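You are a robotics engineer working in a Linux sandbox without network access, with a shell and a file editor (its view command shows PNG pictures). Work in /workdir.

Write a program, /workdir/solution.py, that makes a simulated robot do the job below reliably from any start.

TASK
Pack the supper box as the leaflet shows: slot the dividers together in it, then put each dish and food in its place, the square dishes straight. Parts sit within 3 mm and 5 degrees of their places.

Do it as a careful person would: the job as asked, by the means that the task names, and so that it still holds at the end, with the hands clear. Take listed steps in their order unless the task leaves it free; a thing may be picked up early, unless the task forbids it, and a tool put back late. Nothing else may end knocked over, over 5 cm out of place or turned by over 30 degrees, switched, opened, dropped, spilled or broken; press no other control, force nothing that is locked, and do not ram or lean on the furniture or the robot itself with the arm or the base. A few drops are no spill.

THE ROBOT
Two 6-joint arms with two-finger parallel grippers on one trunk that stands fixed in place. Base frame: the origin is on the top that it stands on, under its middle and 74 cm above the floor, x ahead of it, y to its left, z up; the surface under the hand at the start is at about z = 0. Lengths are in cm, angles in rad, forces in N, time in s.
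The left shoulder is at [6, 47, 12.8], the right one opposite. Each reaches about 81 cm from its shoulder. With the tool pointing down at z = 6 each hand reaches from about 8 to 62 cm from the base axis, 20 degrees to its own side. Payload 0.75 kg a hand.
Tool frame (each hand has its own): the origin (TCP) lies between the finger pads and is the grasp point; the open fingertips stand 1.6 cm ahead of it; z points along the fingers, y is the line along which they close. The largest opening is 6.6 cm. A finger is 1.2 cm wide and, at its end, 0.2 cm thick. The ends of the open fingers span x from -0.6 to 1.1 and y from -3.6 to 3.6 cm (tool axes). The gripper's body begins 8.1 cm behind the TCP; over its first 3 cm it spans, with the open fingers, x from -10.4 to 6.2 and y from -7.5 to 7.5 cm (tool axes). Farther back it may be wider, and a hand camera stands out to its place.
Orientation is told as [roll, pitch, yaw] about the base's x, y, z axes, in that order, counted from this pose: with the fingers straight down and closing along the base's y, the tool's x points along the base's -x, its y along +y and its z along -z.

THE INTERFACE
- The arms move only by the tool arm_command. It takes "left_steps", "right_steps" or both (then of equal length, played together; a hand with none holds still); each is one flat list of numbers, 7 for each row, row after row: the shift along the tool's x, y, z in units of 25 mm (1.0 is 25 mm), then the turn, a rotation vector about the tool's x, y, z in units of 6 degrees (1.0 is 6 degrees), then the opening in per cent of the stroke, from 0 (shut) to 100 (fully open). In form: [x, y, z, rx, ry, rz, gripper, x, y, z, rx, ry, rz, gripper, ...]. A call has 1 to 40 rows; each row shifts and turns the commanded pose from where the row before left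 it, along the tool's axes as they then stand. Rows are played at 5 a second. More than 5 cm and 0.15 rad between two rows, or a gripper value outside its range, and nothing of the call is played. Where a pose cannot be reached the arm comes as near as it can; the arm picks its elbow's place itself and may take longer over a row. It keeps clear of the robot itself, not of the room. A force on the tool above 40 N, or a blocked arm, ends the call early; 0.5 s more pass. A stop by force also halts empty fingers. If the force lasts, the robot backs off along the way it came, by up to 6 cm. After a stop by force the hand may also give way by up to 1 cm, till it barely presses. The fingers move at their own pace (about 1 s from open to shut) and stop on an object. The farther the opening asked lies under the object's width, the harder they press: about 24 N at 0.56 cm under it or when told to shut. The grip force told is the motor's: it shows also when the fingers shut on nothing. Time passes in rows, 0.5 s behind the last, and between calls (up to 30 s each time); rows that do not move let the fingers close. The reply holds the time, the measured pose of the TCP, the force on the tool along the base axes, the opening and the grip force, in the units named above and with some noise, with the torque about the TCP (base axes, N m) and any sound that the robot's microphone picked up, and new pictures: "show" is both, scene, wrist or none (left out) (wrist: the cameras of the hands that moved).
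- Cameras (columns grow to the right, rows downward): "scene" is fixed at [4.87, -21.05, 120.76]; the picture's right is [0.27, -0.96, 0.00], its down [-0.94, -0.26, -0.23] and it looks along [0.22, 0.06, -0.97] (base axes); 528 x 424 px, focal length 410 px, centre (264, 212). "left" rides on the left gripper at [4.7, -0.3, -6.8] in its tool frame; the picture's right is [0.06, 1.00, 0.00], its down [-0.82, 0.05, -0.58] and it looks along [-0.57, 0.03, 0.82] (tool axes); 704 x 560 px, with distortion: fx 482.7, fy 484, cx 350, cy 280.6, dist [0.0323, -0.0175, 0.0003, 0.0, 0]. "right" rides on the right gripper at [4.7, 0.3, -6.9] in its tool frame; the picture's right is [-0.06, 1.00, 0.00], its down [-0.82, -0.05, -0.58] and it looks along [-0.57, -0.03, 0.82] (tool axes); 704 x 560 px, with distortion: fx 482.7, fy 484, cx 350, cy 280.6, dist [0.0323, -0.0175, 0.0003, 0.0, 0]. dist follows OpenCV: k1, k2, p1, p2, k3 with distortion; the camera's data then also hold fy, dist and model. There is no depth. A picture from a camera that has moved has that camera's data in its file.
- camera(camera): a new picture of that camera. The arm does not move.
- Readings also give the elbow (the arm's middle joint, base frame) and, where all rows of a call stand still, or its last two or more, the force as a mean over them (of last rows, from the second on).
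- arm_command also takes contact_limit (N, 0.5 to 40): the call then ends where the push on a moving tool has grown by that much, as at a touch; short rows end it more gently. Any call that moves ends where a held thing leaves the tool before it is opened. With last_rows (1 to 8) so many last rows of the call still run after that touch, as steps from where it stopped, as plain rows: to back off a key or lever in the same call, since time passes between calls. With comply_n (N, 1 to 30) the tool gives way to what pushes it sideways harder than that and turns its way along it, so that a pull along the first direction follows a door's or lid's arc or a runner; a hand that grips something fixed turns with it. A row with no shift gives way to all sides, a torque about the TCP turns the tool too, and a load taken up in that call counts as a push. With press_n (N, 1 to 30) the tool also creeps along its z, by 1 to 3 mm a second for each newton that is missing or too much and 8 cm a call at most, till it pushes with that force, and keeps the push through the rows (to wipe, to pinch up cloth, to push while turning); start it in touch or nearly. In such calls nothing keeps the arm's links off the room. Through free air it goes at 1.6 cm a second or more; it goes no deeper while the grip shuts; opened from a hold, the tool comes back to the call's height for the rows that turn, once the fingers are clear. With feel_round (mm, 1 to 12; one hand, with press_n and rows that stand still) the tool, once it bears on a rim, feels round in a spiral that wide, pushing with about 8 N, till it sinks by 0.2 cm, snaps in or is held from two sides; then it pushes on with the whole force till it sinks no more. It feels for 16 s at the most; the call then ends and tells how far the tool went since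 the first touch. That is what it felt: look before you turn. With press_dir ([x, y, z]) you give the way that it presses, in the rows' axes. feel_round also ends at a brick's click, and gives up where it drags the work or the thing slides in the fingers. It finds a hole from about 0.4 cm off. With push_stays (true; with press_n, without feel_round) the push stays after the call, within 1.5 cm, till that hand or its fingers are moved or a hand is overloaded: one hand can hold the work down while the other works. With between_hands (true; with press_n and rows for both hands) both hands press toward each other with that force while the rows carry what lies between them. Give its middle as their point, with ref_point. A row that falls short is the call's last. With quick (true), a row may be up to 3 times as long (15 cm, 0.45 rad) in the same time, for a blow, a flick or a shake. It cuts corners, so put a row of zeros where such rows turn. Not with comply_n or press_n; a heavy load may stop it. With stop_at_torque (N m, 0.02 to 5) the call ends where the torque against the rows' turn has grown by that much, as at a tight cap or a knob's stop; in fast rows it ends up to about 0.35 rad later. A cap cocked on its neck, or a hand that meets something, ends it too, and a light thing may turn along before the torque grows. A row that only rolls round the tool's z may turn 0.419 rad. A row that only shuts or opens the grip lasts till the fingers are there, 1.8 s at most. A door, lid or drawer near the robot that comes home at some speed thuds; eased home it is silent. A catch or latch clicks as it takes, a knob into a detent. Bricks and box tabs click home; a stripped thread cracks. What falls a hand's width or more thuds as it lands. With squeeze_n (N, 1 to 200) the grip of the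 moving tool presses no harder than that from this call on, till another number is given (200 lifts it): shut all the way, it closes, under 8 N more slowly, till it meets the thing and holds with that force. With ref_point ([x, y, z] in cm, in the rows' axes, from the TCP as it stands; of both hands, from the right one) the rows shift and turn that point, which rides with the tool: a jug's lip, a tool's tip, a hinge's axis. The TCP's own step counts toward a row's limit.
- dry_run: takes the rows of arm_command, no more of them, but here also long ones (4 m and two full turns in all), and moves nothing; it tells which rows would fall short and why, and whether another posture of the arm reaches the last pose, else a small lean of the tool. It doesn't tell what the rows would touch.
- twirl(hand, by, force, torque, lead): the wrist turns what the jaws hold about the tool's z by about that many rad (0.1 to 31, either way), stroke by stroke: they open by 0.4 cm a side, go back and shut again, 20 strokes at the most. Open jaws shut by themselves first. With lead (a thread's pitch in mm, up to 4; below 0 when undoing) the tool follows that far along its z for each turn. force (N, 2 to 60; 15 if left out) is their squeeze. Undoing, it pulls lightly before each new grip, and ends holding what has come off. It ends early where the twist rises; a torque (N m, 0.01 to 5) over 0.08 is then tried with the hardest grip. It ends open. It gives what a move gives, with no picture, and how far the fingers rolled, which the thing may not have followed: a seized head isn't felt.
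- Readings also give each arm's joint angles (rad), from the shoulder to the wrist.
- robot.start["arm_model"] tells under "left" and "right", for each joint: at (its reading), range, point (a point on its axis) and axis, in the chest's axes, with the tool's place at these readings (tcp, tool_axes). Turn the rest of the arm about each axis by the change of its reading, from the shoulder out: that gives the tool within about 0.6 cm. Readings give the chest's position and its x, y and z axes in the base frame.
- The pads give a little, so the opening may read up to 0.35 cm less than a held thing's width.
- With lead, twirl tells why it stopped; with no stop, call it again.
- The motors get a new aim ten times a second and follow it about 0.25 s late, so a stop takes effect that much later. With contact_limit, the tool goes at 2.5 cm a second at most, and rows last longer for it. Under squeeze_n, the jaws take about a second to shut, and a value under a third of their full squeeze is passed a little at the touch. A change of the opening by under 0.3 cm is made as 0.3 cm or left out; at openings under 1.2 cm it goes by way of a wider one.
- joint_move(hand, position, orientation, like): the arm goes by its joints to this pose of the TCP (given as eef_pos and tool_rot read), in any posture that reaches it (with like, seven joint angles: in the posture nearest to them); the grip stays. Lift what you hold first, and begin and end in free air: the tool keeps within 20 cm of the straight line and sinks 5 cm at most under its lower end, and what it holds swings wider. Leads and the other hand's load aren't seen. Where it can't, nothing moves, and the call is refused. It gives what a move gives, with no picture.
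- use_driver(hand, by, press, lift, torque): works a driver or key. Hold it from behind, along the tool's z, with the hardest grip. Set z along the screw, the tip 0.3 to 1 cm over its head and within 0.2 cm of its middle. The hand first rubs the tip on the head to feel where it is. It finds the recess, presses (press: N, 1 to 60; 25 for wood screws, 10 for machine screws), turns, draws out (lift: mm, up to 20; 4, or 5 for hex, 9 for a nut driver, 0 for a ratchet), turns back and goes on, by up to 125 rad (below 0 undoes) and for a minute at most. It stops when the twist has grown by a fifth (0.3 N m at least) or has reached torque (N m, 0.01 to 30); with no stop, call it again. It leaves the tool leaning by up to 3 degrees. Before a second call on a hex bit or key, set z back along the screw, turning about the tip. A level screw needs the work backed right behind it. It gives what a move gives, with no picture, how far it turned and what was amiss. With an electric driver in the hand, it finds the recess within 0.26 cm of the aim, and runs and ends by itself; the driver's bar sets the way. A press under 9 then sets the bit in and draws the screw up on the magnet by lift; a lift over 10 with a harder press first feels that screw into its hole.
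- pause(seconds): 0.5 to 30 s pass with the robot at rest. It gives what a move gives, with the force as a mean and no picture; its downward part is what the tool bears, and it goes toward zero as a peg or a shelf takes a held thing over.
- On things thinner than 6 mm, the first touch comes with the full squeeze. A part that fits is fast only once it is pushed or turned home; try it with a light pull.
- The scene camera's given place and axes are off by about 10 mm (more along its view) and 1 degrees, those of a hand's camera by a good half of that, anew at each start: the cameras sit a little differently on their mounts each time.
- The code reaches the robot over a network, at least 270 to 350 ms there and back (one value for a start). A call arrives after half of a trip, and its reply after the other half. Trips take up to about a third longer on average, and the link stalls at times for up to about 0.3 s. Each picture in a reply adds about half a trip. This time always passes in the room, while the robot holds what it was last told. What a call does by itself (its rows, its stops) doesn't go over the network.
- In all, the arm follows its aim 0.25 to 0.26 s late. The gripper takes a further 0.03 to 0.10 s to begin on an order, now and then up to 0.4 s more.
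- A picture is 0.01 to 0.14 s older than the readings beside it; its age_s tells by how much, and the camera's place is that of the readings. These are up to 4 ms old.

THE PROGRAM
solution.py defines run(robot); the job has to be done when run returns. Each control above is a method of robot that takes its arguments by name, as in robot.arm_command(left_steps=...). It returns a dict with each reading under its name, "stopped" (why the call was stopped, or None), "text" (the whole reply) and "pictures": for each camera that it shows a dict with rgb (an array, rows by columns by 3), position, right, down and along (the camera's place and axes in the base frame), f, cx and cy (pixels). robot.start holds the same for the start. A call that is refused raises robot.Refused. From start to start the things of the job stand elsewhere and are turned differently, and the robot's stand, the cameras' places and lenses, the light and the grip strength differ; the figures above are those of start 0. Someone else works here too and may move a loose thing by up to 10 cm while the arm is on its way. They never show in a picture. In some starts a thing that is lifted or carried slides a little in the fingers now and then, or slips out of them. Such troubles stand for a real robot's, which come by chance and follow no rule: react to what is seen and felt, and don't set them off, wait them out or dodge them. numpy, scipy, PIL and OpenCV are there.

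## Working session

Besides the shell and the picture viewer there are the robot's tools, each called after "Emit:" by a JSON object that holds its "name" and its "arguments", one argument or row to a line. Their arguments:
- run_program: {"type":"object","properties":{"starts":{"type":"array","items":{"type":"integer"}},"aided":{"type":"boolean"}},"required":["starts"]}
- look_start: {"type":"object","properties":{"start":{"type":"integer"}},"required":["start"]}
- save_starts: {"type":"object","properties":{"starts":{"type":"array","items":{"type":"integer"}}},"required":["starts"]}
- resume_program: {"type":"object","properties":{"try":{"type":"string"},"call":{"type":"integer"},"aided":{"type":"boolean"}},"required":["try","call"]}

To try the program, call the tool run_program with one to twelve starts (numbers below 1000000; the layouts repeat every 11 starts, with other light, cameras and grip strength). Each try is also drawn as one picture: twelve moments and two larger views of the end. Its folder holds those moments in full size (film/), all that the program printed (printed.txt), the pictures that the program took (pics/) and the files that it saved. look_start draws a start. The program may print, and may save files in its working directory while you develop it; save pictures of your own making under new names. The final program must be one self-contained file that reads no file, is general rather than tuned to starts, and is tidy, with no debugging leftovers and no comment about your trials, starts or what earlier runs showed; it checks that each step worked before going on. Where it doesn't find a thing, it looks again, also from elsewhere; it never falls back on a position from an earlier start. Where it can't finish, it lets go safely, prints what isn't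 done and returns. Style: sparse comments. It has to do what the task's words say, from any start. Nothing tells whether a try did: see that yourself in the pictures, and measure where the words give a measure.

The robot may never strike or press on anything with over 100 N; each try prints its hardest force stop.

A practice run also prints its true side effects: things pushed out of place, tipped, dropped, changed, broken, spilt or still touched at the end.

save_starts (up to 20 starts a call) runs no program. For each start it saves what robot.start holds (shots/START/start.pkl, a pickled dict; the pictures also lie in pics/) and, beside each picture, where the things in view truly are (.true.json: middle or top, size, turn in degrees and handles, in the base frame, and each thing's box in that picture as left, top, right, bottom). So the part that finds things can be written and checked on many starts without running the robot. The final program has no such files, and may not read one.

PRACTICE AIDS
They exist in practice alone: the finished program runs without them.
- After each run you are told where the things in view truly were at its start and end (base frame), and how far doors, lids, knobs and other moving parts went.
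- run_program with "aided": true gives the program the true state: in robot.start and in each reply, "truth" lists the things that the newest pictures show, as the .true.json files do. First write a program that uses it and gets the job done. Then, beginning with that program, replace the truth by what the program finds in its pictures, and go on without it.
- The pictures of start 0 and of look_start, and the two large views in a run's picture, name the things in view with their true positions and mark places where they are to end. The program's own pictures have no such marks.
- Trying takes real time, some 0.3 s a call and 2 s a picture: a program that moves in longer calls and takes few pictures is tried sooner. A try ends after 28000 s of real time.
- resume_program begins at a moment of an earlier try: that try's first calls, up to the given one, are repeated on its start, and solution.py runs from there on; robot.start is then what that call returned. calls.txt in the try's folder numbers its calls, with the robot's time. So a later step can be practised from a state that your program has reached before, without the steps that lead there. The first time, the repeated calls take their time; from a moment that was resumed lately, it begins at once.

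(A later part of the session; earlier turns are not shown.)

Emit:
{"name": "run_program", "arguments": {
  "starts": [66,67,68,69,70,71,72,73,74,75,76],
  "aided": true
}}

```text
start 66: the program ran to its end; ended at 1993 s after 817 calls; force stops 0; side effects: none; picture: runs/050_start66/film.png
truly, at the start (base frame, cm): lacquer supper box middle [37.7, -15.2, 2.2], turned -67.0 degrees; long divider middle [43.4, 18.2, 2.4], turned -99.0 degrees; short divider middle [34.5, 19.6, 2.4], turned -99.0 degrees; short divider middle [38.9, 18.9, 2.4], turned -99.0 degrees; little blue bowl middle [11.2, 3.5, 1.3], turned -157.0 degrees; square white dish middle [3.3, 16.6, 0.9], turned 41.0 degrees; square green dish middle [17.5, 17.6, 0.9], turned -172.0 degrees; simmered radish round middle [49.9, -35.9, 1.6], turned -104.0 degrees; grilled salmon piece middle [47.9, -42.1, 1.2], turned 10.0 degrees; rolled omelette slice middle [29.3, -63.6, 1.2], turned 0.0 degrees; moulded rice cake middle [20.5, -58.0, 1.9], turned 84.0 degrees; lidded soy pot middle [35.1, -45.0, 3.7], turned 158.0 degrees; pink bean sweet middle [42.5, -61.2, 1.6], turned -164.0 degrees; pickled plums jar middle [68.9, 44.0, 4.3], turned -78.0 degrees; divider rack middle [38.9, 18.9, 0.8], turned -99.0 degrees; rice seasoning jar middle [67.7, 35.0, 4.8], turned -96.0 degrees
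truly, at the end (base frame, cm): lacquer supper box middle [37.7, -14.9, 2.2], turned -67.0 degrees; long divider middle [37.7, -14.9, 2.4], turned -67.0 degrees; short divider middle [35.9, -10.7, 2.4], turned -157.0 degrees; short divider middle [39.4, -19.1, 2.4], turned 23.0 degrees; little blue bowl middle [36.9, -25.2, 1.9], turned -101.0 degrees; square white dish middle [33.5, -16.6, 1.5], turned 113.0 degrees; square green dish middle [29.8, -8.2, 1.5], turned 112.0 degrees; simmered radish round middle [36.9, -25.1, 2.7], turned -120.0 degrees; grilled salmon piece middle [33.4, -16.7, 2.3], turned 113.0 degrees; rolled omelette slice middle [29.8, -8.2, 2.3], turned 112.0 degrees; moulded rice cake middle [45.5, -21.6, 2.5], turned -57.0 degrees; lidded soy pot middle [41.9, -13.1, 3.1], turned -14.0 degrees; pink bean sweet middle [38.3, -4.5, 2.2], turned -125.0 degrees; food board middle [32.4, -46.0, 0.6], turned -90.0 degrees; divider rack middle [39.0, 18.9, 0.8], turned -99.0 degrees
The supper box is packed.

start 67: the program ran to its end; ended at 1801 s after 709 calls; force stops 0; side effects: none; picture: runs/050_start67/film.png
truly, at the start (base frame, cm): lacquer supper box middle [41.9, 1.3, 2.2], turned 91.0 degrees; long divider middle [49.5, 31.8, 2.4], turned -110.0 degrees; short divider middle [41.0, 34.9, 2.4], turned -110.0 degrees; short divider middle [45.3, 33.3, 2.4], turned -110.0 degrees; little blue bowl middle [24.4, 20.2, 1.3], turned 7.0 degrees; square white dish middle [11.6, 18.5, 0.9], turned 17.0 degrees; square green dish middle [19.0, 37.7, 0.9], turned -124.0 degrees; simmered radish round middle [41.7, -46.1, 1.6], turned 33.0 degrees; grilled salmon piece middle [26.3, -26.1, 1.2], turned 135.0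 degrees; rolled omelette slice middle [49.4, -29.5, 1.2], turned -7.0 degrees; moulded rice cake middle [25.2, -42.6, 1.9], turned -141.0 degrees; lidded soy pot middle [33.3, -21.4, 3.7], turned 54.0 degrees; pink bean sweet middle [24.8, -34.1, 1.6], turned 8.0 degrees; food board middle [37.4, -31.0, 0.6], turned -90.0 degrees; divider rack middle [45.3, 33.3, 0.8], turned -110.0 degrees; leaflet middle [67.0, 5.3, 13.3], turned -91.0 degrees
truly, at the end (base frame, cm): lacquer supper box middle [41.9, 1.4, 2.2], turned 91.0 degrees; long divider middle [41.9, 1.4, 2.4], turned -89.0 degrees; short divider middle [41.8, 5.9, 2.4], turned -179.0 degrees; short divider middle [42.0, -3.2, 2.4], turned 1.0 degrees; little blue bowl middle [37.4, -7.9, 1.9], turned 113.0 degrees; square white dish middle [37.2, 1.3, 1.5], turned -179.0 degrees; square green dish middle [37.1, 10.4, 1.5], turned 1.0 degrees; simmered radish round middle [37.4, -7.9, 2.7], turned 131.0 degrees; grilled salmon piece middle [37.2, 1.3, 2.3], turned -89.0 degrees; rolled omelette slice middle [37.0, 10.4, 2.3], turned 91.0 degrees; moulded rice cake middle [46.7, -7.7, 2.5], turned 136.0 degrees; lidded soy pot middle [46.6, 1.5, 3.1], turned 163.0 degrees; pink bean sweet middle [46.4, 10.7, 2.2], turned 137.0 degrees; food board middle [37.4, -31.0, 0.6], turned -90.0 degrees; divider rack middle [45.4, 33.3, 0.8], turned -110.0 degrees
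Packing the bean sweet: the left arm was stopped (stopped in row 11 (left hand): the held thing left the tool; the commanded pose is now the measured one).
The supper box is packed.

start 68: the program ran to its end; ended at 1717 s after 691 calls; force stops 0; side effects: none; picture: runs/050_start68/film.png
truly, at the start (base frame, cm): lacquer supper box middle [26.3, -14.7, 2.2], turned 177.0 degrees; long divider middle [47.5, 14.8, 2.4], turned -109.0 degrees; short divider middle [39.0, 17.7, 2.4], turned -109.0 degrees; short divider middle [43.3, 16.2, 2.4], turned -109.0 degrees; little blue bowl middle [12.7, 27.1, 1.3], turned -144.0 degrees; square white dish middle [28.1, 7.2, 0.9], turned 108.0 degrees; square green dish middle [12.4, 6.3, 0.9], turned 88.0 degrees; simmered radish round middle [20.9, -49.3, 1.6], turned -160.0 degrees; grilled salmon piece middle [49.4, -37.3, 1.2], turned 175.0 degrees; rolled omelette slice middle [45.2, -27.6, 1.2], turned -174.0 degrees; moulded rice cake middle [44.9, -55.5, 1.9], turned -159.0 degrees; lidded soy pot middle [25.7, -60.6, 1.9], turned 0.0 degrees; pink bean sweet middle [15.8, -36.0, 1.6], turned -152.0 degrees; food board middle [33.2, -44.8, 0.6], turned -91.0 degrees; pickled plums jar middle [68.9, 44.0, 4.3], turned -78.0 degrees; rice seasoning jar middle [67.7, 35.0, 4.8], turned -96.0 degrees
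truly, at the end (base frame, cm): lacquer supper box middle [26.3, -14.4, 2.2], turned 177.0 degrees; long divider middle [26.3, -14.4, 2.4], turned 177.0 degrees; short divider middle [30.8, -14.7, 2.4], turned 86.0 degrees; short divider middle [21.7, -14.1, 2.4], turned -93.0 degrees; little blue bowl middle [17.4, -9.2, 1.9], turned -18.0 degrees; square white dish middle [26.5, -9.7, 1.5], turned -4.0 degrees; square green dish middle [35.7, -10.3, 1.5], turned -93.0 degrees; simmered radish round middle [17.4, -9.2, 2.7], turned -177.0 degrees; grilled salmon piece middle [26.6, -9.8, 2.3], turned 176.0 degrees; rolled omelette slice middle [35.7, -10.3, 2.3], turned 176.0 degrees; moulded rice cake middle [16.8, -18.5, 2.5], turned -151.0 degrees; lidded soy pot middle [26.1, -19.1, 3.1], turned -37.0 degrees; pink bean sweet middle [35.2, -19.6, 2.2], turned 139.0 degrees; food board middle [33.2, -44.8, 0.6], turned -91.0 degrees; divider rack middle [43.3, 16.2, 0.8], turned -109.0 degrees
Packing the salmon: the salmon was not where it had been.
Packing the soy pot: the soy pot was not where it had been.
The supper box is packed.

start 69: the program ran to its end; ended at 2124 s after 863 calls; force stops 0; side effects: none; picture: runs/050_start69/film.png
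truly, at the start (base frame, cm): lacquer supper box middle [26.9, -14.2, 2.2], turned 161.0 degrees; long divider middle [52.1, 16.0, 2.4], turned -96.0 degrees; short divider middle [43.2, 17.0, 2.4], turned -96.0 degrees; short divider middle [47.6, 16.5, 2.4], turned -96.0 degrees; little blue bowl middle [50.7, -5.7, 1.3], turned -124.0 degrees; square white dish middle [14.9, 10.7, 0.9], turned 180.0 degrees; square green dish middle [21.4, 32.7, 0.9], turned -134.0 degrees; simmered radish round middle [58.8, -54.8, 1.7], turned -72.0 degrees; grilled salmon piece middle [36.2, -46.2, 2.4], turned -37.0 degrees; rolled omelette slice middle [47.4, -63.1, 1.2], turned 33.0 degrees; moulded rice cake middle [24.6, -35.6, 1.9], turned 7.0 degrees; lidded soy pot middle [52.6, -33.9, 1.9], turned -73.0 degrees; pink bean sweet middle [48.5, -50.8, 2.8], turned 169.0 degrees; food board middle [43.5, -49.1, 0.6], turned -71.0 degrees; divider rack middle [47.6, 16.5, 0.8], turned -96.0 degrees; pickled plums jar middle [73.9, 44.0, 4.3], turned -78.0 degrees
truly, at the end (base frame, cm): lacquer supper box middle [26.9, -14.1, 2.2], turned 161.0 degrees; long divider middle [26.9, -14.1, 2.4], turned -19.0 degrees; short divider middle [22.6, -12.6, 2.4], turned -109.0 degrees; short divider middle [31.2, -15.6, 2.4], turned -109.0 degrees; little blue bowl middle [34.0, -21.6, 1.9], turned 132.0 degrees; square white dish middle [25.4, -18.5, 1.5], turned 70.0 degrees; square green dish middle [16.6, -15.6, 1.5], turned -19.0 degrees; simmered radish round middle [33.9, -21.6, 2.7], turned 172.0 degrees; grilled salmon piece middle [25.3, -18.5, 2.3], turned 160.0 degrees; rolled omelette slice middle [16.6, -15.4, 2.3], turned -19.0 degrees; moulded rice cake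 middle [37.1, -12.7, 2.5], turned 145.0 degrees; lidded soy pot middle [28.4, -9.7, 3.1], turned 177.0 degrees; pink bean sweet middle [19.7, -6.6, 2.2], turned -137.0 degrees; food board middle [43.5, -49.1, 0.6], turned -71.0 degrees; divider rack middle [47.9, 16.3, 0.8], turned -95.0 degrees
Packing the long divider: the left arm was stopped (stopped in row 9 (left hand): the held thing left the tool; the commanded pose is now the measured one).
The supper box is packed.

start 70: the program ran to its end; ended at 2006 s after 817 calls; force stops 0; side effects: none; picture: runs/050_start70/film.png
truly, at the start (base frame, cm): lacquer supper box middle [27.1, -10.3, 2.2], turned 160.0 degrees; long divider middle [47.2, 20.6, 2.4], turned -92.0 degrees; short divider middle [38.2, 21.0, 2.4], turned -92.0 degrees; short divider middle [42.7, 20.8, 2.4], turned -92.0 degrees; little blue bowl middle [25.8, 11.0, 1.3], turned 110.0 degrees; square white dish middle [31.2, 27.2, 0.9], turned 177.0 degrees; square green dish middle [14.3, 31.2, 0.9], turned 169.0 degrees; simmered radish round middle [16.0, -37.5, 1.6], turned -15.0 degrees; grilled salmon piece middle [36.8, -41.4, 2.4], turned -146.0 degrees; rolled omelette slice middle [35.3, -58.1, 1.2], turned -173.0 degrees; moulded rice cake middle [42.7, -50.0, 2.6], turned -168.0 degrees; lidded soy pot middle [44.9, -36.1, 2.5], turned 78.0 degrees; pink bean sweet middle [18.4, -29.4, 1.6], turned 50.0 degrees; food board middle [32.4, -41.0, 0.6], turned -90.0 degrees; divider rack middle [42.7, 20.8, 0.8], turned -92.0 degrees; leaflet middle [60.7, -11.7, 13.3], turned -86.0 degrees
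truly, at the end (base frame, cm): lacquer supper box middle [27.0, -10.2, 2.2], turned 160.0 degrees; long divider middle [27.0, -10.2, 2.4], turned -20.0 degrees; short divider middle [22.7, -8.7, 2.5], turned 70.0 degrees; short divider middle [31.3, -11.8, 2.4], turned -110.0 degrees; little blue bowl middle [34.0, -17.8, 1.9], turned -108.0 degrees; square white dish middle [25.4, -14.5, 1.5], turned 161.0 degrees; square green dish middle [16.9, -11.5, 1.5], turned 160.0 degrees; simmered radish round middle [34.1, -17.8, 2.7], turned 111.0 degrees; grilled salmon piece middle [25.5, -14.6, 2.3], turned -20.0 degrees; rolled omelette slice middle [16.8, -11.6, 2.3], turned -21.0 degrees; moulded rice cake middle [37.3, -9.0, 2.5], turned 37.0 degrees; lidded soy pot middle [28.5, -6.0, 3.1], turned -90.0 degrees; pink bean sweet middle [19.9, -2.6, 2.2], turned -7.0 degrees; food board middle [32.4, -41.0, 0.6], turned -90.0 degrees; divider rack middle [42.7, 20.8, 0.8], turned -92.0 degrees; rice seasoning jar middle [67.7, 40.0, 4.8], turned -96.0 degrees
Packing the blue bowl: the blue bowl was not where it had been.
Packing the bean sweet: the right arm was stopped (stopped in row 11 (right hand): the held thing left the tool; the commanded pose is now the measured one).
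The supper box is packed.

start 71: the program ran to its end; ended at 2247 s after 915 calls; force stops 0; side effects: none; picture: runs/050_start71/film.png
truly, at the start (base frame, cm): lacquer supper box middle [30.0, -14.3, 2.2], turned -84.0 degrees; long divider middle [37.5, 15.8, 2.4], turned -107.0 degrees; short divider middle [28.9, 18.4, 2.4], turned -107.0 degrees; short divider middle [33.2, 17.1, 2.4], turned -107.0 degrees; little blue bowl middle [8.8, 6.1, 1.3], turned -67.0 degrees; square white dish middle [55.8, 8.6, 0.9], turned 78.0 degrees; square green dish middle [16.2, 19.7, 0.9], turned 14.0 degrees; simmered radish round middle [29.7, -62.3, 1.6], turned -46.0 degrees; grilled salmon piece middle [46.3, -20.6, 1.2], turned -51.0 degrees; rolled omelette slice middle [18.2, -33.1, 1.2], turned 30.0 degrees; moulded rice cake middle [45.9, -27.7, 1.9], turned 77.0 degrees; lidded soy pot middle [45.3, -36.4, 2.5], turned 134.0 degrees; pink bean sweet middle [18.7, -41.4, 1.6], turned -163.0 degrees; food board middle [32.4, -46.0, 0.6], turned -90.0 degrees; divider rack middle [33.2, 17.1, 0.8], turned -107.0 degrees; leaflet middle [63.4, -20.8, 13.3], turned -95.0 degrees
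truly, at the end (base frame, cm): lacquer supper box middle [30.0, -14.3, 2.2], turned -84.0 degrees; long divider middle [30.0, -14.3, 2.4], turned -84.0 degrees; short divider middle [29.5, -9.8, 2.4], turned -174.0 degrees; short divider middle [30.5, -18.8, 2.4], turned -174.0 degrees; little blue bowl middle [26.5, -24.0, 1.9], turned -49.0 degrees; square white dish middle [25.4, -14.8, 1.5], turned 97.0 degrees; square green dish middle [24.4, -5.7, 1.5], turned -173.0 degrees; simmered radish round middle [26.4, -23.9, 2.7], turned 127.0 degrees; grilled salmon piece middle [25.4, -14.8, 2.3], turned -84.0 degrees; rolled omelette slice middle [24.4, -5.7, 2.3], turned -84.0 degrees; moulded rice cake middle [35.7, -23.0, 2.5], turned -79.0 degrees; lidded soy pot middle [34.6, -13.8, 3.1], turned 136.0 degrees; pink bean sweet middle [33.5, -4.5, 2.2], turned 142.0 degrees; food board middle [32.4, -46.0, 0.6], turned -90.0 degrees; divider rack middle [33.2, 17.1, 0.8], turned -107.0 degrees
The supper box is packed.

start 72: the program ran to its end; ended at 1993 s after 837 calls; force stops 0; side effects: none; picture: runs/050_start72/film.png
truly, at the start (base frame, cm): lacquer supper box middle [35.4, -6.4, 2.2], turned -82.0 degrees; long divider middle [52.1, 21.4, 2.4], turned -80.0 degrees; short divider middle [43.3, 19.9, 2.4], turned -80.0 degrees; short divider middle [47.7, 20.6, 2.4], turned -80.0 degrees; little blue bowl middle [44.4, 36.0, 1.3], turned 21.0 degrees; square white dish middle [19.6, 14.8, 0.9], turned -82.0 degrees; square green dish middle [19.6, 33.4, 0.9], turned 29.0 degrees; simmered radish round middle [40.1, -56.7, 1.6], turned 143.0 degrees; grilled salmon piece middle [55.6, -14.4, 1.2], turned -62.0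 degrees; rolled omelette slice middle [42.9, -30.6, 2.4], turned 16.0 degrees; moulded rice cake middle [21.5, -28.3, 1.9], turned 13.0 degrees; lidded soy pot middle [24.8, -51.3, 2.5], turned 36.0 degrees; pink bean sweet middle [50.0, -28.9, 1.6], turned 44.0 degrees; divider rack middle [47.7, 20.6, 0.8], turned -80.0 degrees; food board middle [37.4, -41.0, 0.6], turned -90.0 degrees; leaflet middle [70.2, -14.3, 13.3], turned -89.0 degrees
truly, at the end (base frame, cm): lacquer supper box middle [35.4, -6.3, 2.2], turned -82.0 degrees; long divider middle [35.4, -6.3, 2.4], turned -82.0 degrees; short divider middle [34.8, -1.8, 2.4], turned 8.0 degrees; short divider middle [36.0, -10.8, 2.4], turned -172.0 degrees; little blue bowl middle [32.0, -16.1, 1.9], turned 33.0 degrees; square white dish middle [30.8, -6.9, 1.5], turned 8.0 degrees; square green dish middle [29.5, 2.2, 1.5], turned -83.0 degrees; simmered radish round middle [31.8, -16.0, 2.7], turned -149.0 degrees; grilled salmon piece middle [30.8, -6.9, 2.3], turned -84.0 degrees; rolled omelette slice middle [29.5, 2.1, 2.3], turned 97.0 degrees; moulded rice cake middle [41.3, -14.8, 2.5], turned -13.0 degrees; lidded soy pot middle [40.0, -5.6, 3.1], turned -126.0 degrees; pink bean sweet middle [38.7, 3.3, 2.2], turned 5.0 degrees; food board middle [37.4, -41.0, 0.6], turned -90.0 degrees; divider rack middle [47.7, 20.6, 0.8], turned -80.0 degrees
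The supper box is packed.

start 73: the program ran to its end; ended at 2029 s after 792 calls; force stops 0; side effects: none; picture: runs/050_start73/film.png
truly, at the start (base frame, cm): lacquer supper box middle [27.9, -10.2, 2.2], turned 74.0 degrees; long divider middle [50.3, 25.3, 2.4], turned -87.0 degrees; short divider middle [41.3, 24.8, 2.4], turned -87.0 degrees; short divider middle [45.8, 25.0, 2.4], turned -87.0 degrees; little blue bowl middle [50.1, -12.8, 1.3], turned -24.0 degrees; square white dish middle [67.9, 17.5, 0.9], turned 19.0 degrees; square green dish middle [14.1, 22.5, 0.9], turned 81.0 degrees; simmered radish round middle [26.1, -32.9, 1.6], turned -70.0 degrees; grilled salmon piece middle [54.5, -28.5, 1.2], turned 172.0 degrees; rolled omelette slice middle [33.8, -52.1, 2.4], turned 4.0 degrees; moulded rice cake middle [25.0, -51.9, 1.9], turned 127.0 degrees; lidded soy pot middle [51.4, -45.7, 2.5], turned -42.0 degrees; pink bean sweet middle [49.1, -36.5, 1.6], turned 12.0 degrees; food board middle [37.4, -41.0, 0.6], turned -90.0 degrees; divider rack middle [45.8, 25.0, 0.8], turned -87.0 degrees; leaflet middle [68.1, -11.1, 13.3], turned -89.0 degrees
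truly, at the end (base frame, cm): lacquer supper box middle [27.9, -10.1, 2.2], turned 74.0 degrees; long divider middle [27.9, -10.1, 2.4], turned -106.0 degrees; short divider middle [29.1, -5.7, 2.4], turned 164.0 degrees; short divider middle [26.7, -14.4, 2.4], turned -16.0 degrees; little blue bowl middle [20.8, -17.6, 1.9], turned 10.0 degrees; square white dish middle [23.4, -8.7, 1.5], turned -106.0 degrees; square green dish middle [25.8, 0.1, 1.5], turned 75.0 degrees; simmered radish round middle [20.8, -17.6, 2.7], turned 19.0 degrees; grilled salmon piece middle [23.3, -8.8, 2.3], turned 74.0 degrees; rolled omelette slice middle [25.9, 0.1, 2.3], turned 74.0 degrees; moulded rice cake middle [29.9, -20.2, 2.5], turned -95.0 degrees; lidded soy pot middle [32.4, -11.3, 3.1], turned -155.0 degrees; pink bean sweet middle [34.9, -2.4, 2.2], turned -132.0 degrees; food board middle [37.4, -41.0, 0.6], turned -90.0 degrees; divider rack middle [46.0, 25.0, 0.8], turned -87.0 degrees
Packing the blue bowl: the blue bowl was not where it had been.
The supper box is packed.

start 74: the program ran to its end; ended at 1806 s after 744 calls; force stops 0; side effects: none; picture: runs/050_start74/film.png
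truly, at the start (base frame, cm): lacquer supper box middle [23.1, 7.2, 2.2], turned -7.0 degrees; long divider middle [51.1, 29.6, 2.4], turned -89.0 degrees; short divider middle [42.1, 29.5, 2.4], turned -89.0 degrees; short divider middle [46.6, 29.6, 2.4], turned -89.0 degrees; little blue bowl middle [30.1, 25.1, 1.3], turned 2.0 degrees; square white dish middle [15.8, 30.5, 0.9], turned -146.0 degrees; square green dish middle [23.5, 40.2, 0.9], turned -71.0 degrees; simmered radish round middle [45.3, -29.5, 1.6], turned 108.0 degrees; grilled salmon piece middle [49.0, -6.1, 1.2], turned -166.0 degrees; rolled omelette slice middle [20.4, -15.7, 1.2], turned -51.0 degrees; moulded rice cake middle [39.8, -17.9, 3.1], turned 25.0 degrees; lidded soy pot middle [38.7, -28.6, 3.7], turned 100.0 degrees; pink bean sweet middle [20.0, -36.3, 1.6], turned -29.0 degrees; divider rack middle [46.6, 29.6, 0.8], turned -89.0 degrees; food board middle [32.4, -26.0, 0.6], turned -90.0 degrees; leaflet middle [66.0, 7.0, 13.3], turned -90.0 degrees
truly, at the end (base frame, cm): lacquer supper box middle [23.1, 7.1, 2.2], turned -7.0 degrees; long divider middle [23.1, 7.1, 2.4], turned 173.0 degrees; short divider middle [27.6, 6.6, 2.4], turned -97.0 degrees; short divider middle [18.5, 7.6, 2.5], turned 83.0 degrees; little blue bowl middle [14.6, 12.8, 1.9], turned -82.0 degrees; square white dish middle [23.6, 11.6, 1.5], turned -96.0 degrees; square green dish middle [32.8, 10.7, 1.5], turned -96.0 degrees; simmered radish round middle [14.5, 12.8, 2.7], turned -154.0 degrees; grilled salmon piece middle [23.5, 11.8, 2.3], turned -6.0 degrees; rolled omelette slice middle [32.8, 10.6, 2.3], turned -6.0 degrees; moulded rice cake middle [13.4, 3.4, 2.5], turned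 4.0 degrees; lidded soy pot middle [22.5, 2.5, 3.1], turned -12.0 degrees; pink bean sweet middle [31.7, 1.3, 2.2], turned 98.0 degrees; food board middle [32.4, -26.0, 0.6], turned -90.0 degrees; divider rack middle [46.3, 29.6, 0.8], turned -89.0 degrees; rice vinegar bottle middle [68.9, -45.0, 10.0], turned -99.0 degrees
Packing the white dish: the left arm was stopped (stopped in row 14 (left hand): the held thing left the tool; the commanded pose is now the measured one).
Packing the bean sweet: the right arm was stopped (stopped in row 8 (right hand): the held thing left the tool; the commanded pose is now the measured one).
The supper box is packed.

start 75: the program ran to its end; ended at 2604 s after 1048 calls; force stops 0; side effects: none; picture: runs/050_start75/film.png
truly, at the start (base frame, cm): lacquer supper box middle [38.1, 1.9, 2.2], turned -177.0 degrees; long divider middle [53.2, 34.9, 2.4], turned -86.0 degrees; short divider middle [44.3, 34.4, 2.4], turned -86.0 degrees; short divider middle [48.7, 34.6, 2.4], turned -86.0 degrees; little blue bowl middle [28.6, 18.2, 1.3], turned -42.0 degrees; square white dish middle [22.9, 30.3, 0.9], turned -29.0 degrees; square green dish middle [25.0, 46.6, 0.9], turned -127.0 degrees; simmered radish round middle [23.9, -37.1, 1.6], turned -108.0 degrees; grilled salmon piece middle [49.9, -16.1, 1.2], turned -88.0 degrees; rolled omelette slice middle [33.9, -19.6, 2.1], turned 43.0 degrees; moulded rice cake middle [42.9, -25.1, 3.1], turned 123.0 degrees; lidded soy pot middle [52.4, -29.3, 2.5], turned -108.0 degrees; pink bean sweet middle [31.3, -45.0, 2.8], turned -31.0 degrees; food board middle [37.4, -33.1, 0.6], turned -91.0 degrees; divider rack middle [48.7, 34.6, 0.8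], turned -86.0 degrees; leaflet middle [68.2, 0.2, 13.3], turned -94.0 degrees
truly, at the end (base frame, cm): lacquer supper box middle [38.1, 1.9, 2.2], turned -177.0 degrees; long divider middle [38.1, 1.9, 2.4], turned 3.0 degrees; short divider middle [42.7, 2.1, 2.4], turned -87.0 degrees; short divider middle [33.6, 1.6, 2.4], turned 93.0 degrees; little blue bowl middle [28.5, 6.0, 5.0], turned -11.0 degrees; square white dish middle [37.9, 6.6, 1.5], turned -87.0 degrees; square green dish middle [47.0, 7.1, 1.5], turned 93.0 degrees; grilled salmon piece middle [37.7, 6.4, 2.3], turned -177.0 degrees; rolled omelette slice middle [47.0, 7.0, 2.3], turned -176.0 degrees; moulded rice cake middle [29.1, -3.3, 2.5], turned 103.0 degrees; lidded soy pot middle [38.3, -2.8, 3.1], turned -135.0 degrees; pink bean sweet middle [47.4, -2.3, 2.2], turned 127.0 degrees; food board middle [37.4, -33.1, 0.6], turned -91.0 degrees; divider rack middle [48.8, 34.6, 0.8], turned -87.0 degrees
Packing the bean sweet: the bean sweet was not where it had been.
Packing the blue bowl: the blue bowl was not found.
Giving up: the blue bowl is not in its place. Not in place: blue bowl

start 76: the program ran to its end; ended at 2442 s after 954 calls; force stops 0; side effects: none; picture: runs/050_start76/film.png
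truly, at the start (base frame, cm): lacquer supper box middle [31.5, -14.6, 2.2], turned -32.0 degrees; long divider middle [43.3, 16.6, 2.4], turned -105.0 degrees; short divider middle [34.6, 18.9, 2.4], turned -105.0 degrees; short divider middle [38.9, 17.7, 2.4], turned -105.0 degrees; little blue bowl middle [20.8, 6.9, 1.3], turned 92.0 degrees; square white dish middle [14.1, 25.8, 0.9], turned 133.0 degrees; square green dish middle [61.6, 13.2, 0.9], turned 110.0 degrees; simmered radish round middle [53.8, -39.3, 1.6], turned 3.0 degrees; grilled salmon piece middle [53.1, -19.1, 1.2], turned 175.0 degrees; rolled omelette slice middle [24.3, -34.1, 1.2], turned 177.0 degrees; moulded rice cake middle [29.8, -49.8, 3.1], turned -72.0 degrees; lidded soy pot middle [37.6, -45.6, 3.7], turned -126.0 degrees; pink bean sweet middle [23.8, -41.0, 1.6], turned -24.0 degrees; food board middle [38.0, -47.0, 0.6], turned -90.0 degrees; divider rack middle [38.9, 17.7, 0.8], turned -105.0 degrees; leaflet middle [67.9, -17.7, 13.3], turned -87.0 degrees
truly, at the end (base frame, cm): lacquer supper box middle [31.4, -14.4, 2.2], turned -32.0 degrees; long divider middle [31.4, -14.4, 2.4], turned -32.0 degrees; short divider middle [27.6, -12.0, 2.4], turned -122.0 degrees; short divider middle [35.3, -16.9, 2.4], turned 58.0 degrees; little blue bowl middle [36.6, -23.2, 1.9], turned -46.0 degrees; square white dish middle [29.0, -18.3, 1.5], turned -122.0 degrees; square green dish middle [21.2, -13.4, 1.5], turned -33.0 degrees; simmered radish round middle [36.6, -23.2, 2.7], turned 101.0 degrees; grilled salmon piece middle [29.0, -18.2, 2.3], turned 148.0 degrees; rolled omelette slice middle [21.2, -13.4, 2.3], turned 148.0 degrees; moulded rice cake middle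 [41.6, -15.4, 2.5], turned 29.0 degrees; lidded soy pot middle [34.0, -10.5, 3.1], turned 178.0 degrees; pink bean sweet middle [26.2, -5.6, 2.2], turned -85.0 degrees; food board middle [38.0, -47.0, 0.6], turned -90.0 degrees; divider rack middle [39.4, 17.6, 0.8], turned -105.0 degrees
Packing the radish: the radish was not where it had been.
Packing the soy pot: the soy pot was not found.
The supper box is packed.
```

```bash
cd /workdir; ls runs/050_start75; ls dev; grep -E " (PRINT|CRASH|miss|examine|choose|put|take|deliver) " runs/050_start75/log.txt | awk '{$2="";$3="";print}' | cut -c1-170 | sed -n '20,140p'
```

```text
calls.txt
ck
film
film.png
log.txt
ov
pics
printed.txt
rec.pkl
solution.py
start.pkl
__pycache__
ba1.py
base0.py
build.sh
calls.py
crop.py
data.py
ed.py
fing.py
fit0.py
fitshape.py
harness.py
jit.py
kin.py
model0.py
mont.py
off.py
plot.py
rec.py
shapes0.py
show.py
sol.py
tspot.py
tspot2.py
x1.py
x2.py
x3.py
x4.py
196   take short divider 1.00 1.00 <48.47 35.29 2.40 y-86.5 t0.7> [-0.06 -0.06 0. -0.02 0. -0. ] TRUE d[ 0.03 -0.18 0. ] y-0.0 t0
200   deliver short divider left 0.67 0.50
260   examine short divider 0.57 <33.32 2.20 3.81 y93.5 t0.7> TRUE d[-0.16 0.08 -0.01] y0.1 t0
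260   miss short divider [ 0.1 -0.07 1.41] [-0.66 -0.05 -0.08] 0
281   examine short divider 0.70 <33.32 2.17 2.45 y93.5 t1.8> TRUE d[ 0.03 -0.04 -0.05] y-0.0 t1
281   miss short divider [ 0.01 -0.05 0.05] [-1.75 -0.19 0.02] 1
285   examine short divider 0.92 <44.04 34.96 2.37 y-86.5 t0.3> TRUE d[-0.13 -0.15 0.03] y-0.1 t0
285   miss short divider [-32. 3.45 -0.03] [0.3 0.04 0.13] 0
285   choose short divider 1.11 inf left 14.96 [ 0.18 -0. 0.02] 0.60
290   take short divider 1.00 1.00 <44.02 35.00 2.38 y-86.5 t0.7> [-0.05 -0.02 0. -0.02 -0. 0. ] TRUE d[-0.08 -0.13 0.02] y-0.2 t0
294   deliver short divider left 0.88 0.42
343   examine short divider 0.64 <42.38 2.93 3.80 y93.4 t3.5> TRUE d[-0.32 0.01 -0. ] y0.0 t3
343   miss short divider [0.28 0.09 1.4 ] [-0.52 -3.41 -0.03] 0
368   examine short divider 0.78 <42.51 2.35 2.40 y93.5 t0.5> TRUE d[ 0.37 -0. 0. ] y-0.1 t0
368   miss short divider [-0.42 -0. -0. ] [-0.52 0.1 0.09] 1
368   miss green dish [40.72 19.8 -0.5 ] [ 0.58 0.49 -40.8 ] 0
368   choose green dish 6.09 inf left 15.38 [0. 0.16 0.32] 5.60
373   take green dish 0.81 1.00 <24.68 47.17 0.95 y52.6 t0.6> [ 0.05 -0. -0.04 0. -0.01 0. ] TRUE d[-0.18 0.08 -0.05] y0.8 t0
377   deliver green dish left 5.55 -0.06
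384   put [-0.04 0.01 0.12 -0. 0.01 -0. ]
390   examine green dish 0.76 <46.85 7.68 1.54 y-86.7 t0.5> TRUE d[-0.05 -0.07 -0.04] y0.0 t0
390   miss green dish [-0.03 0.03 0.05] [ 0.41 0.2 -0.04] 1
390   miss white dish [24.61 13.62 -0.52] [ 0.23 -0.08 -32.6 ] 0
390   choose white dish 2.26 inf left 0.24 [-0. -0. 0.3] 5.60
395   take white dish 0.87 1.00 <22.59 30.82 0.93 y60.6 t0.7> [ 0.03 -0.01 -0.04 -0.02 0. -0. ] TRUE d[-0.15 0.02 -0.03] y0.8 t0
401   deliver white dish left 3.24 0.04
408   put [ 0.02 -0.02 -0.05 0. -0. -0. ]
414   examine white dish 0.85 <37.70 7.09 1.56 y3.1 t0.1> TRUE d[-0.02 0.02 -0.06] y0.3 t0
414   miss white dish [0.07 0.03 0.07] [ 0.11 -0.03 -0.28] 1
414   miss blue bowl [ 0.67 12.08 -0.57] [ 0.22 -0.18 -0.51] 0
414   choose blue bowl 0.22 5.33 left 0.28 [0. 0. 0.45] 5.30
419   take blue bowl 0.97 1.00 <28.33 18.64 1.38 y2.8 t0.5> [-0.04 -0.01 0.11 -0. 0.01 -0. ] TRUE d[-0.06 0.05 -0.08] y0.0 t0
423   deliver blue bowl left 0.44 0.48
431   put [-0.06 0.04 0.04 -0. -0. 0. ]
437   examine blue bowl 0.78 <28.35 6.66 1.87 y3.0 t0.8> TRUE d[-0.01 -0.06 0.03] y0.0 t0
437   miss blue bowl [-0.06 0.11 0.02] [ 0.71 0.28 -0.42] 1
437   miss omelette [-14.38 -25.89 -0.24] [-23.31 10.89 41.56] 0
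437   choose omelette 7.32 5.16 right 17.51 [0.06 0. 0.06] 2.80
443   take omelette 1.00 1.00 <33.94 -19.06 2.21 y43.2 t24.7> [-0.09 0.03 0.11 0.01 -0.01 0.01] TRUE d[-0.06 0.02 -0.11] y0.2 t25
447   deliver omelette right inf -1.00
457   put [ 0.03 -0.06 0.03 -0. -0. 0. ]
463   examine omelette 0.99 <19.06 -0.06 1.17 y40.0 t0.3> TRUE d[0.04 0.06 0.03] y-0.5 t0
463   miss omelette [-28.19 -6.03 -1.16] [ 0.26 0.1 36.55] 0
463   choose omelette 0.75 3.24 left 15.01 [-0.06 0. 0.06] 2.80
469   take omelette 0.82 1.00 <19.10 0.08 1.31 y39.8 t0.1> [ 0.12 0.08 0.14 -0. -0. -0. ] TRUE d[-0.08 -0.02 -0.11] y-0.4 t0
474   deliver omelette left 0.50 0.55
483   put [-0.03 0. -0. -0. -0. 0. ]
489   examine omelette 0.94 <46.84 7.62 2.34 y-175.9 t0.1> TRUE d[ 0.03 -0.09 -0.04] y0.3 t0
489   miss omelette [0.01 0.01 0.01] [-0.01 -0.09 0.74] 1
489   miss salmon [ 10.98 -23.27 -1.01] [ 0.02 0.09 88.73] 0
489   choose salmon inf 2.96 right 39.96 [0.16 0. 0.11] 2.63
495   take salmon 0.98 1.00 <49.94 -15.49 1.36 y92.3 t0.5> [-0.07 0.01 0.11 0. -0.01 0. ] TRUE d[ 0.1 0.13 -0.16] y0.2 t0
499   deliver salmon right 1.48 0.40
506   put [ 0.06 -0.11 0.02 0. 0. -0. ]
513   examine salmon 0.91 <37.44 7.06 2.23 y3.0 t0.3> TRUE d[-0.01 0.04 0.07] y0.4 t0
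513   miss salmon [-0.15 -0.08 -0.04] [ 0.14 -0.25 -0.44] 1
513   miss radish [ 15.5 -40.61 -1. ] [ 0.03 -0.17 3.54] 0
513   choose radish inf 1.59 right 15.10 [ 0.05 -0.05 0.56] 3.50
519   take radish 1.00 1.00 <24.14 -36.65 1.77 y-21.0 t0.5> [-0. 0.07 0.11 0. -0.01 0.03] TRUE d[-0.16 -0.07 -0.17] y0.0 t0
523   deliver radish right 1.30 0.29
533   put [ 0.05 -0.14 0.13 -0.01 -0. 0. ]
540   examine radish 0.00 <28.63 6.42 2.68 y118.6 t0.4> TRUE d[-46.21 23.93 21.22] y0.0 t6
549   examine radish 0.30 <34.08 -21.02 1.76 y88.8 t89.9> TRUE d[-39.22 12.12 0.04] y0.0 t90
563   examine radish 0.78 <21.38 -60.09 2.02 y66.9 t88.8> TRUE d[ 0.01 0.25 -0.22] y0.0 t90
563   miss radish [-62.74 -23.5 -0.65] [88.43 8.3 -2.73] 1
563   choose radish inf 3.53 right 49.17 [-0. -0.19 0.62] 3.50
568   take radish 0.95 0.98 <21.47 -60.09 2.01 y67.1 t89.4> [ 0.03 -0.01 0.08 0.01 0. 0. ] TRUE d[-0.02 0.33 -0.21] y0.0 t90
572   deliver radish right 1.53 0.21
580   put [-0.04 0.01 -0.07 -0. 0. -0. ]
587   examine radish 0.85 <28.35 6.73 2.56 y104.0 t0.5> TRUE d[-0.17 -0.03 -0.36] y0.0 t180
587   miss radish [ 0.19 -0.02 -0.11] [-0.23 0.39 -4.47] 2
587   miss bean sweet [ 5.03 -45.49 0.91] [-3.46 -0.89 2.08] 0
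587   choose bean sweet inf 3.56 right 18.49 [-0. -0.08 -0.59] 4.80
593   take bean sweet 0.28 0.81 <31.75 -44.62 3.12 y-30.8 t3.6> [ 0.23 0.06 0.06 -0. 0.01 -0.11] TRUE d[-0.02 1.41 -0.32] y0.0 t0
593   PRINT Packing the bean sweet: the bean sweet was not where it had been.
598   examine bean sweet 0.95 <32.60 -43.50 2.97 y-1.6 t1.2> TRUE d[-0.15 0.09 -0.17] y0.0 t0
598   miss bean sweet [-17.24 -40.89 0.82] [ 1.21 0.22 -5.03] 0
598   choose bean sweet inf 3.48 right 13.93 [-0.02 -0.08 -0.59] 4.80
603   take bean sweet 0.92 0.96 <32.56 -43.55 3.09 y-1.1 t0.4> [-0.04 -0.05 0.12 -0.02 -0. 0.01] TRUE d[-0.11 0.14 -0.29] y0.0 t0
607   deliver bean sweet right 2.98 0.11
614   put [ 0.03 0.03 -0. -0. 0. 0. ]
620   examine bean sweet 0.96 <47.31 -1.74 2.23 y157.8 t0.2> TRUE d[ 0.08 -0.02 -0.03] y0.0 t0
620   miss bean sweet [0.02 0.1 0.08] [0.01 0.18 4.35] 1
620   miss soy pot [ -2.72 -30.01 -0.19] [ 0.27 -0.67 -2.44] 0
620   choose soy pot inf 0.33 right 15.67 [ 0.05 0.05 -0.44] 3.75
625   take soy pot 0.85 1.00 <52.57 -28.70 2.75 y31.7 t0.8> [-0.06 -0.05 -0.12 -0.02 0.01 0.01] TRUE d[ 0.11 0.13 -0.25] y0.0 t0
629   deliver soy pot right 0.09 0.81
636   put [-0.03 -0.08 0.01 -0. -0. -0. ]
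642   examine soy pot 0.86 <38.17 -2.15 3.08 y1.8 t0.3> TRUE d[ 0.04 -0.03 0.02] y0.0 t0
642   miss soy pot [-0.09 -0.02 0.02] [-0.14 -0.26 -1.78] 1
642   miss rice cake [ 22.15 -13.38 0.75] [ 0.14 -0.11 6.02] 0
642   choose rice cake inf 0.41 right 0.18 [ 0. 0. -0.4] 5.25
647   take rice cake 0.72 1.00 <42.96 -24.47 3.24 y-20.2 t0.5> [-0.06 0.04 0.01 0. 0.01 0. ] TRUE d[ 0.1 0.09 -0.14] y0.0 t0
651   deliver rice cake right 0.62 0.44
658   put [-0. -0.04 0.04 0. -0. -0.01]
664   examine rice cake 0.77 <28.99 -2.68 2.54 y-42.1 t0.5> TRUE d[ 0.11 -0.05 -0.04] y0.0 t0
664   miss rice cake [-0.1 -0.04 0.05] [ 0.48 0.01 -0.78] 1
669   examine green dish 0.55 <46.93 7.56 1.59 y-86.3 t0.1> TRUE d[-0.07 -0.08 -0.09] y-0.1 t0
669   miss green dish [-0.01 0.04 0.1 ] [ 0.13 -0.06 0.15] 2
673   examine white dish 0.88 <37.61 7.11 1.62 y3.3 t0.4> TRUE d[ 0.02 0.04 -0.12] y0.1 t0
673   miss white dish [0.02 0.01 0.13] [ 0.34 -0.12 -0.08] 2
677   examine blue bowl 0.16 <37.71 8.24 2.52 y-172.7 t101.1> TRUE d[13.23 58.73 -1.22] y0.0 t0
694   examine blue bowl 0.87 <32.41 -51.78 1.40 y3.1 t0.6> TRUE d[-0.34 0.1 -0.1 ] y0.0 t0
694   miss blue bowl [ 0.62 -58.46 -0.45] [ 0.45 0.38 -0.16] 2
694   choose blue bowl inf 1.22 right 14.67 [-0.05 -0.2 0.48] 5.30
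699   take blue bowl 0.64 1.00 <32.41 -51.67 1.48 y2.8 t0.5> [ 0.01 0.11 0.09 -0. -0.01 -0.01] TRUE d[-0.35 -0.01 -0.18] y0.0 t0
703   deliver blue bowl right 1.09 0.34
713   put [-0.05 -0.1 0.11 -0.01 0. -0. ]
720   examine blue bowl 0.06 <28.25 6.58 1.86 y147.2 t0.5> TRUE d[-0.18 -0.12 3.14] y0.0 t0
728   examine blue bowl 0.52 <31.80 8.69 1.23 y-3.8 t180.0> TRUE d[-3.18 -2.32 3.77] y0.0 t0
732   examine blue bowl 0.48 <28.10 3.74 3.40 y16.2 t5.3> TRUE d[1.17 2.59 1.6 ] y0.0 t0
736   examine blue bowl 0.23 <28.95 8.45 2.79 y7.6 t89.8> TRUE d[-0.78 -1.75 2.21] y0.0 t0
744   examine blue bowl 0.18 <29.69 6.58 4.12 y-82.4 t90.5> TRUE d[-0.2 -1.27 0.88] y0.0 t0
758   examine blue bowl 0.50 <27.68 2.67 2.45 y-10.0 t0.2> TRUE d[0.03 4. 2.55] y0.0 t0
762   examine blue bowl 0.30 <29.83 5.73 4.12 y-121.7 t89.8> TRUE d[ 0.02 -1.55 0.88] y0.0 t0
770   examine blue bowl 0.52 <28.47 6.58 4.95 y10.3 t12.4> TRUE d[ 0.03 -0.05 0.05] y0.0 t0
770   miss blue bowl [-0. 0.08 3.1 ] [-10.18 -7.03 6.28] 3
770   choose blue bowl 0.29 3.26 left 12.37 [ 0. -0. 0.45] 5.30
776   take blue bowl 0.41 1.00 <28.48 6.60 4.93 y10.5 t10.8> [-0.01 -0.05 -0.13 0.02 0.01 0.01] TRUE d[ 0.05 -0.03 0.07] y0.0 t0
781   deliver blue bowl left 0.39 0.50
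791   put [-0.11 -0.11 0.04 -0.01 -0. 0. ]
```

```bash
cd /workdir; grep -vE " (trim|swing) " runs/050_start75/log.txt | awk '$1>=519 && $1<=549' | cut -c1-190; ls runs/050_start75/ov | awk -F_ '$1>=519 && $1<=550'; sed -n '528,542p' runs/050_start75/calls.txt | cut -c1-220
```

```text
519 t1253 r1373 take radish 1.00 1.00 <24.14 -36.65 1.77 y-21.0 t0.5> [-0. 0.07 0.11 0. -0.01 0.03] TRUE d[-0.16 -0.07 -0.17] y0.0 t0
520 t1256 r1375 settle right 0 [0.01 0.06 0.04]
522 t1260 r1378 gripped 3.42 3.50 [ 0.08 -0.13 0.08 0.01 -0.01 0. ]
523 t1263 r1380 step radish
523 t1263 r1380 deliver radish right 1.30 0.29
523 t1263 r1380 vantage [ 3. -3.] 13 6
527 t1274 r1391 gauge radish 0.98 <31.74 2.67 8.83 y138.7 t1.8> [ 0.01 0.01 -0.01] [-0.04 -0.45 -0.14] TRUE d[ 0.09 0.03 -0.03] y0.0 t2
527 t1274 r1392 anchor 0.57 141 [-0.14 0.26 -0.32] [-0.24 0.1 0.23]
529 t1281 r1398 settle right 0 [0.1 0.06 0.09]
530 t1283 r1401 settle right 1 [0.11 0.16 0.07]
531 t1285 r1403 settle right 2 [0.05 0.01 0.01]
533 t1287 r1405 put [ 0.05 -0.14 0.13 -0.01 -0. 0. ]
535 t1291 r1411 step radish
540 t1307 r1430 anchor 0.81 218 [ 0.07 -0.01 0.08] [ 0.2 0.12 -0.12]
540 t1307 r1430 anchor 0.78 134 [ 0.09 -0.01 0.11] [-0.01 0.05 -0.02]
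540 t1307 r1431 examine radish 0.00 <28.63 6.42 2.68 y118.6 t0.4> TRUE d[-46.21 23.93 21.22] y0.0 t6
549 t1330 r1461 examine radish 0.30 <34.08 -21.02 1.76 y88.8 t89.9> TRUE d[-39.22 12.12 0.04] y0.0 t90
519_take.jpg
527_gauge.jpg
540_examine.jpg
549_examine.jpg
528 1277.9 s arm_command
529 1281.2 s arm_command
530 1283.3 s arm_command
531 1285.3 s arm_command
532 1286.3 s arm_command
533 1287.3 s arm_command
534 1288.8 s arm_command
535 1291.4 s arm_command
536 1296.5 s arm_command
537 1300.3 s arm_command
538 1301.3 s arm_command
539 1305.5 s arm_command
540 1306.6 s arm_command
541 1310.0 s arm_command
542 1311.0 s arm_command
```

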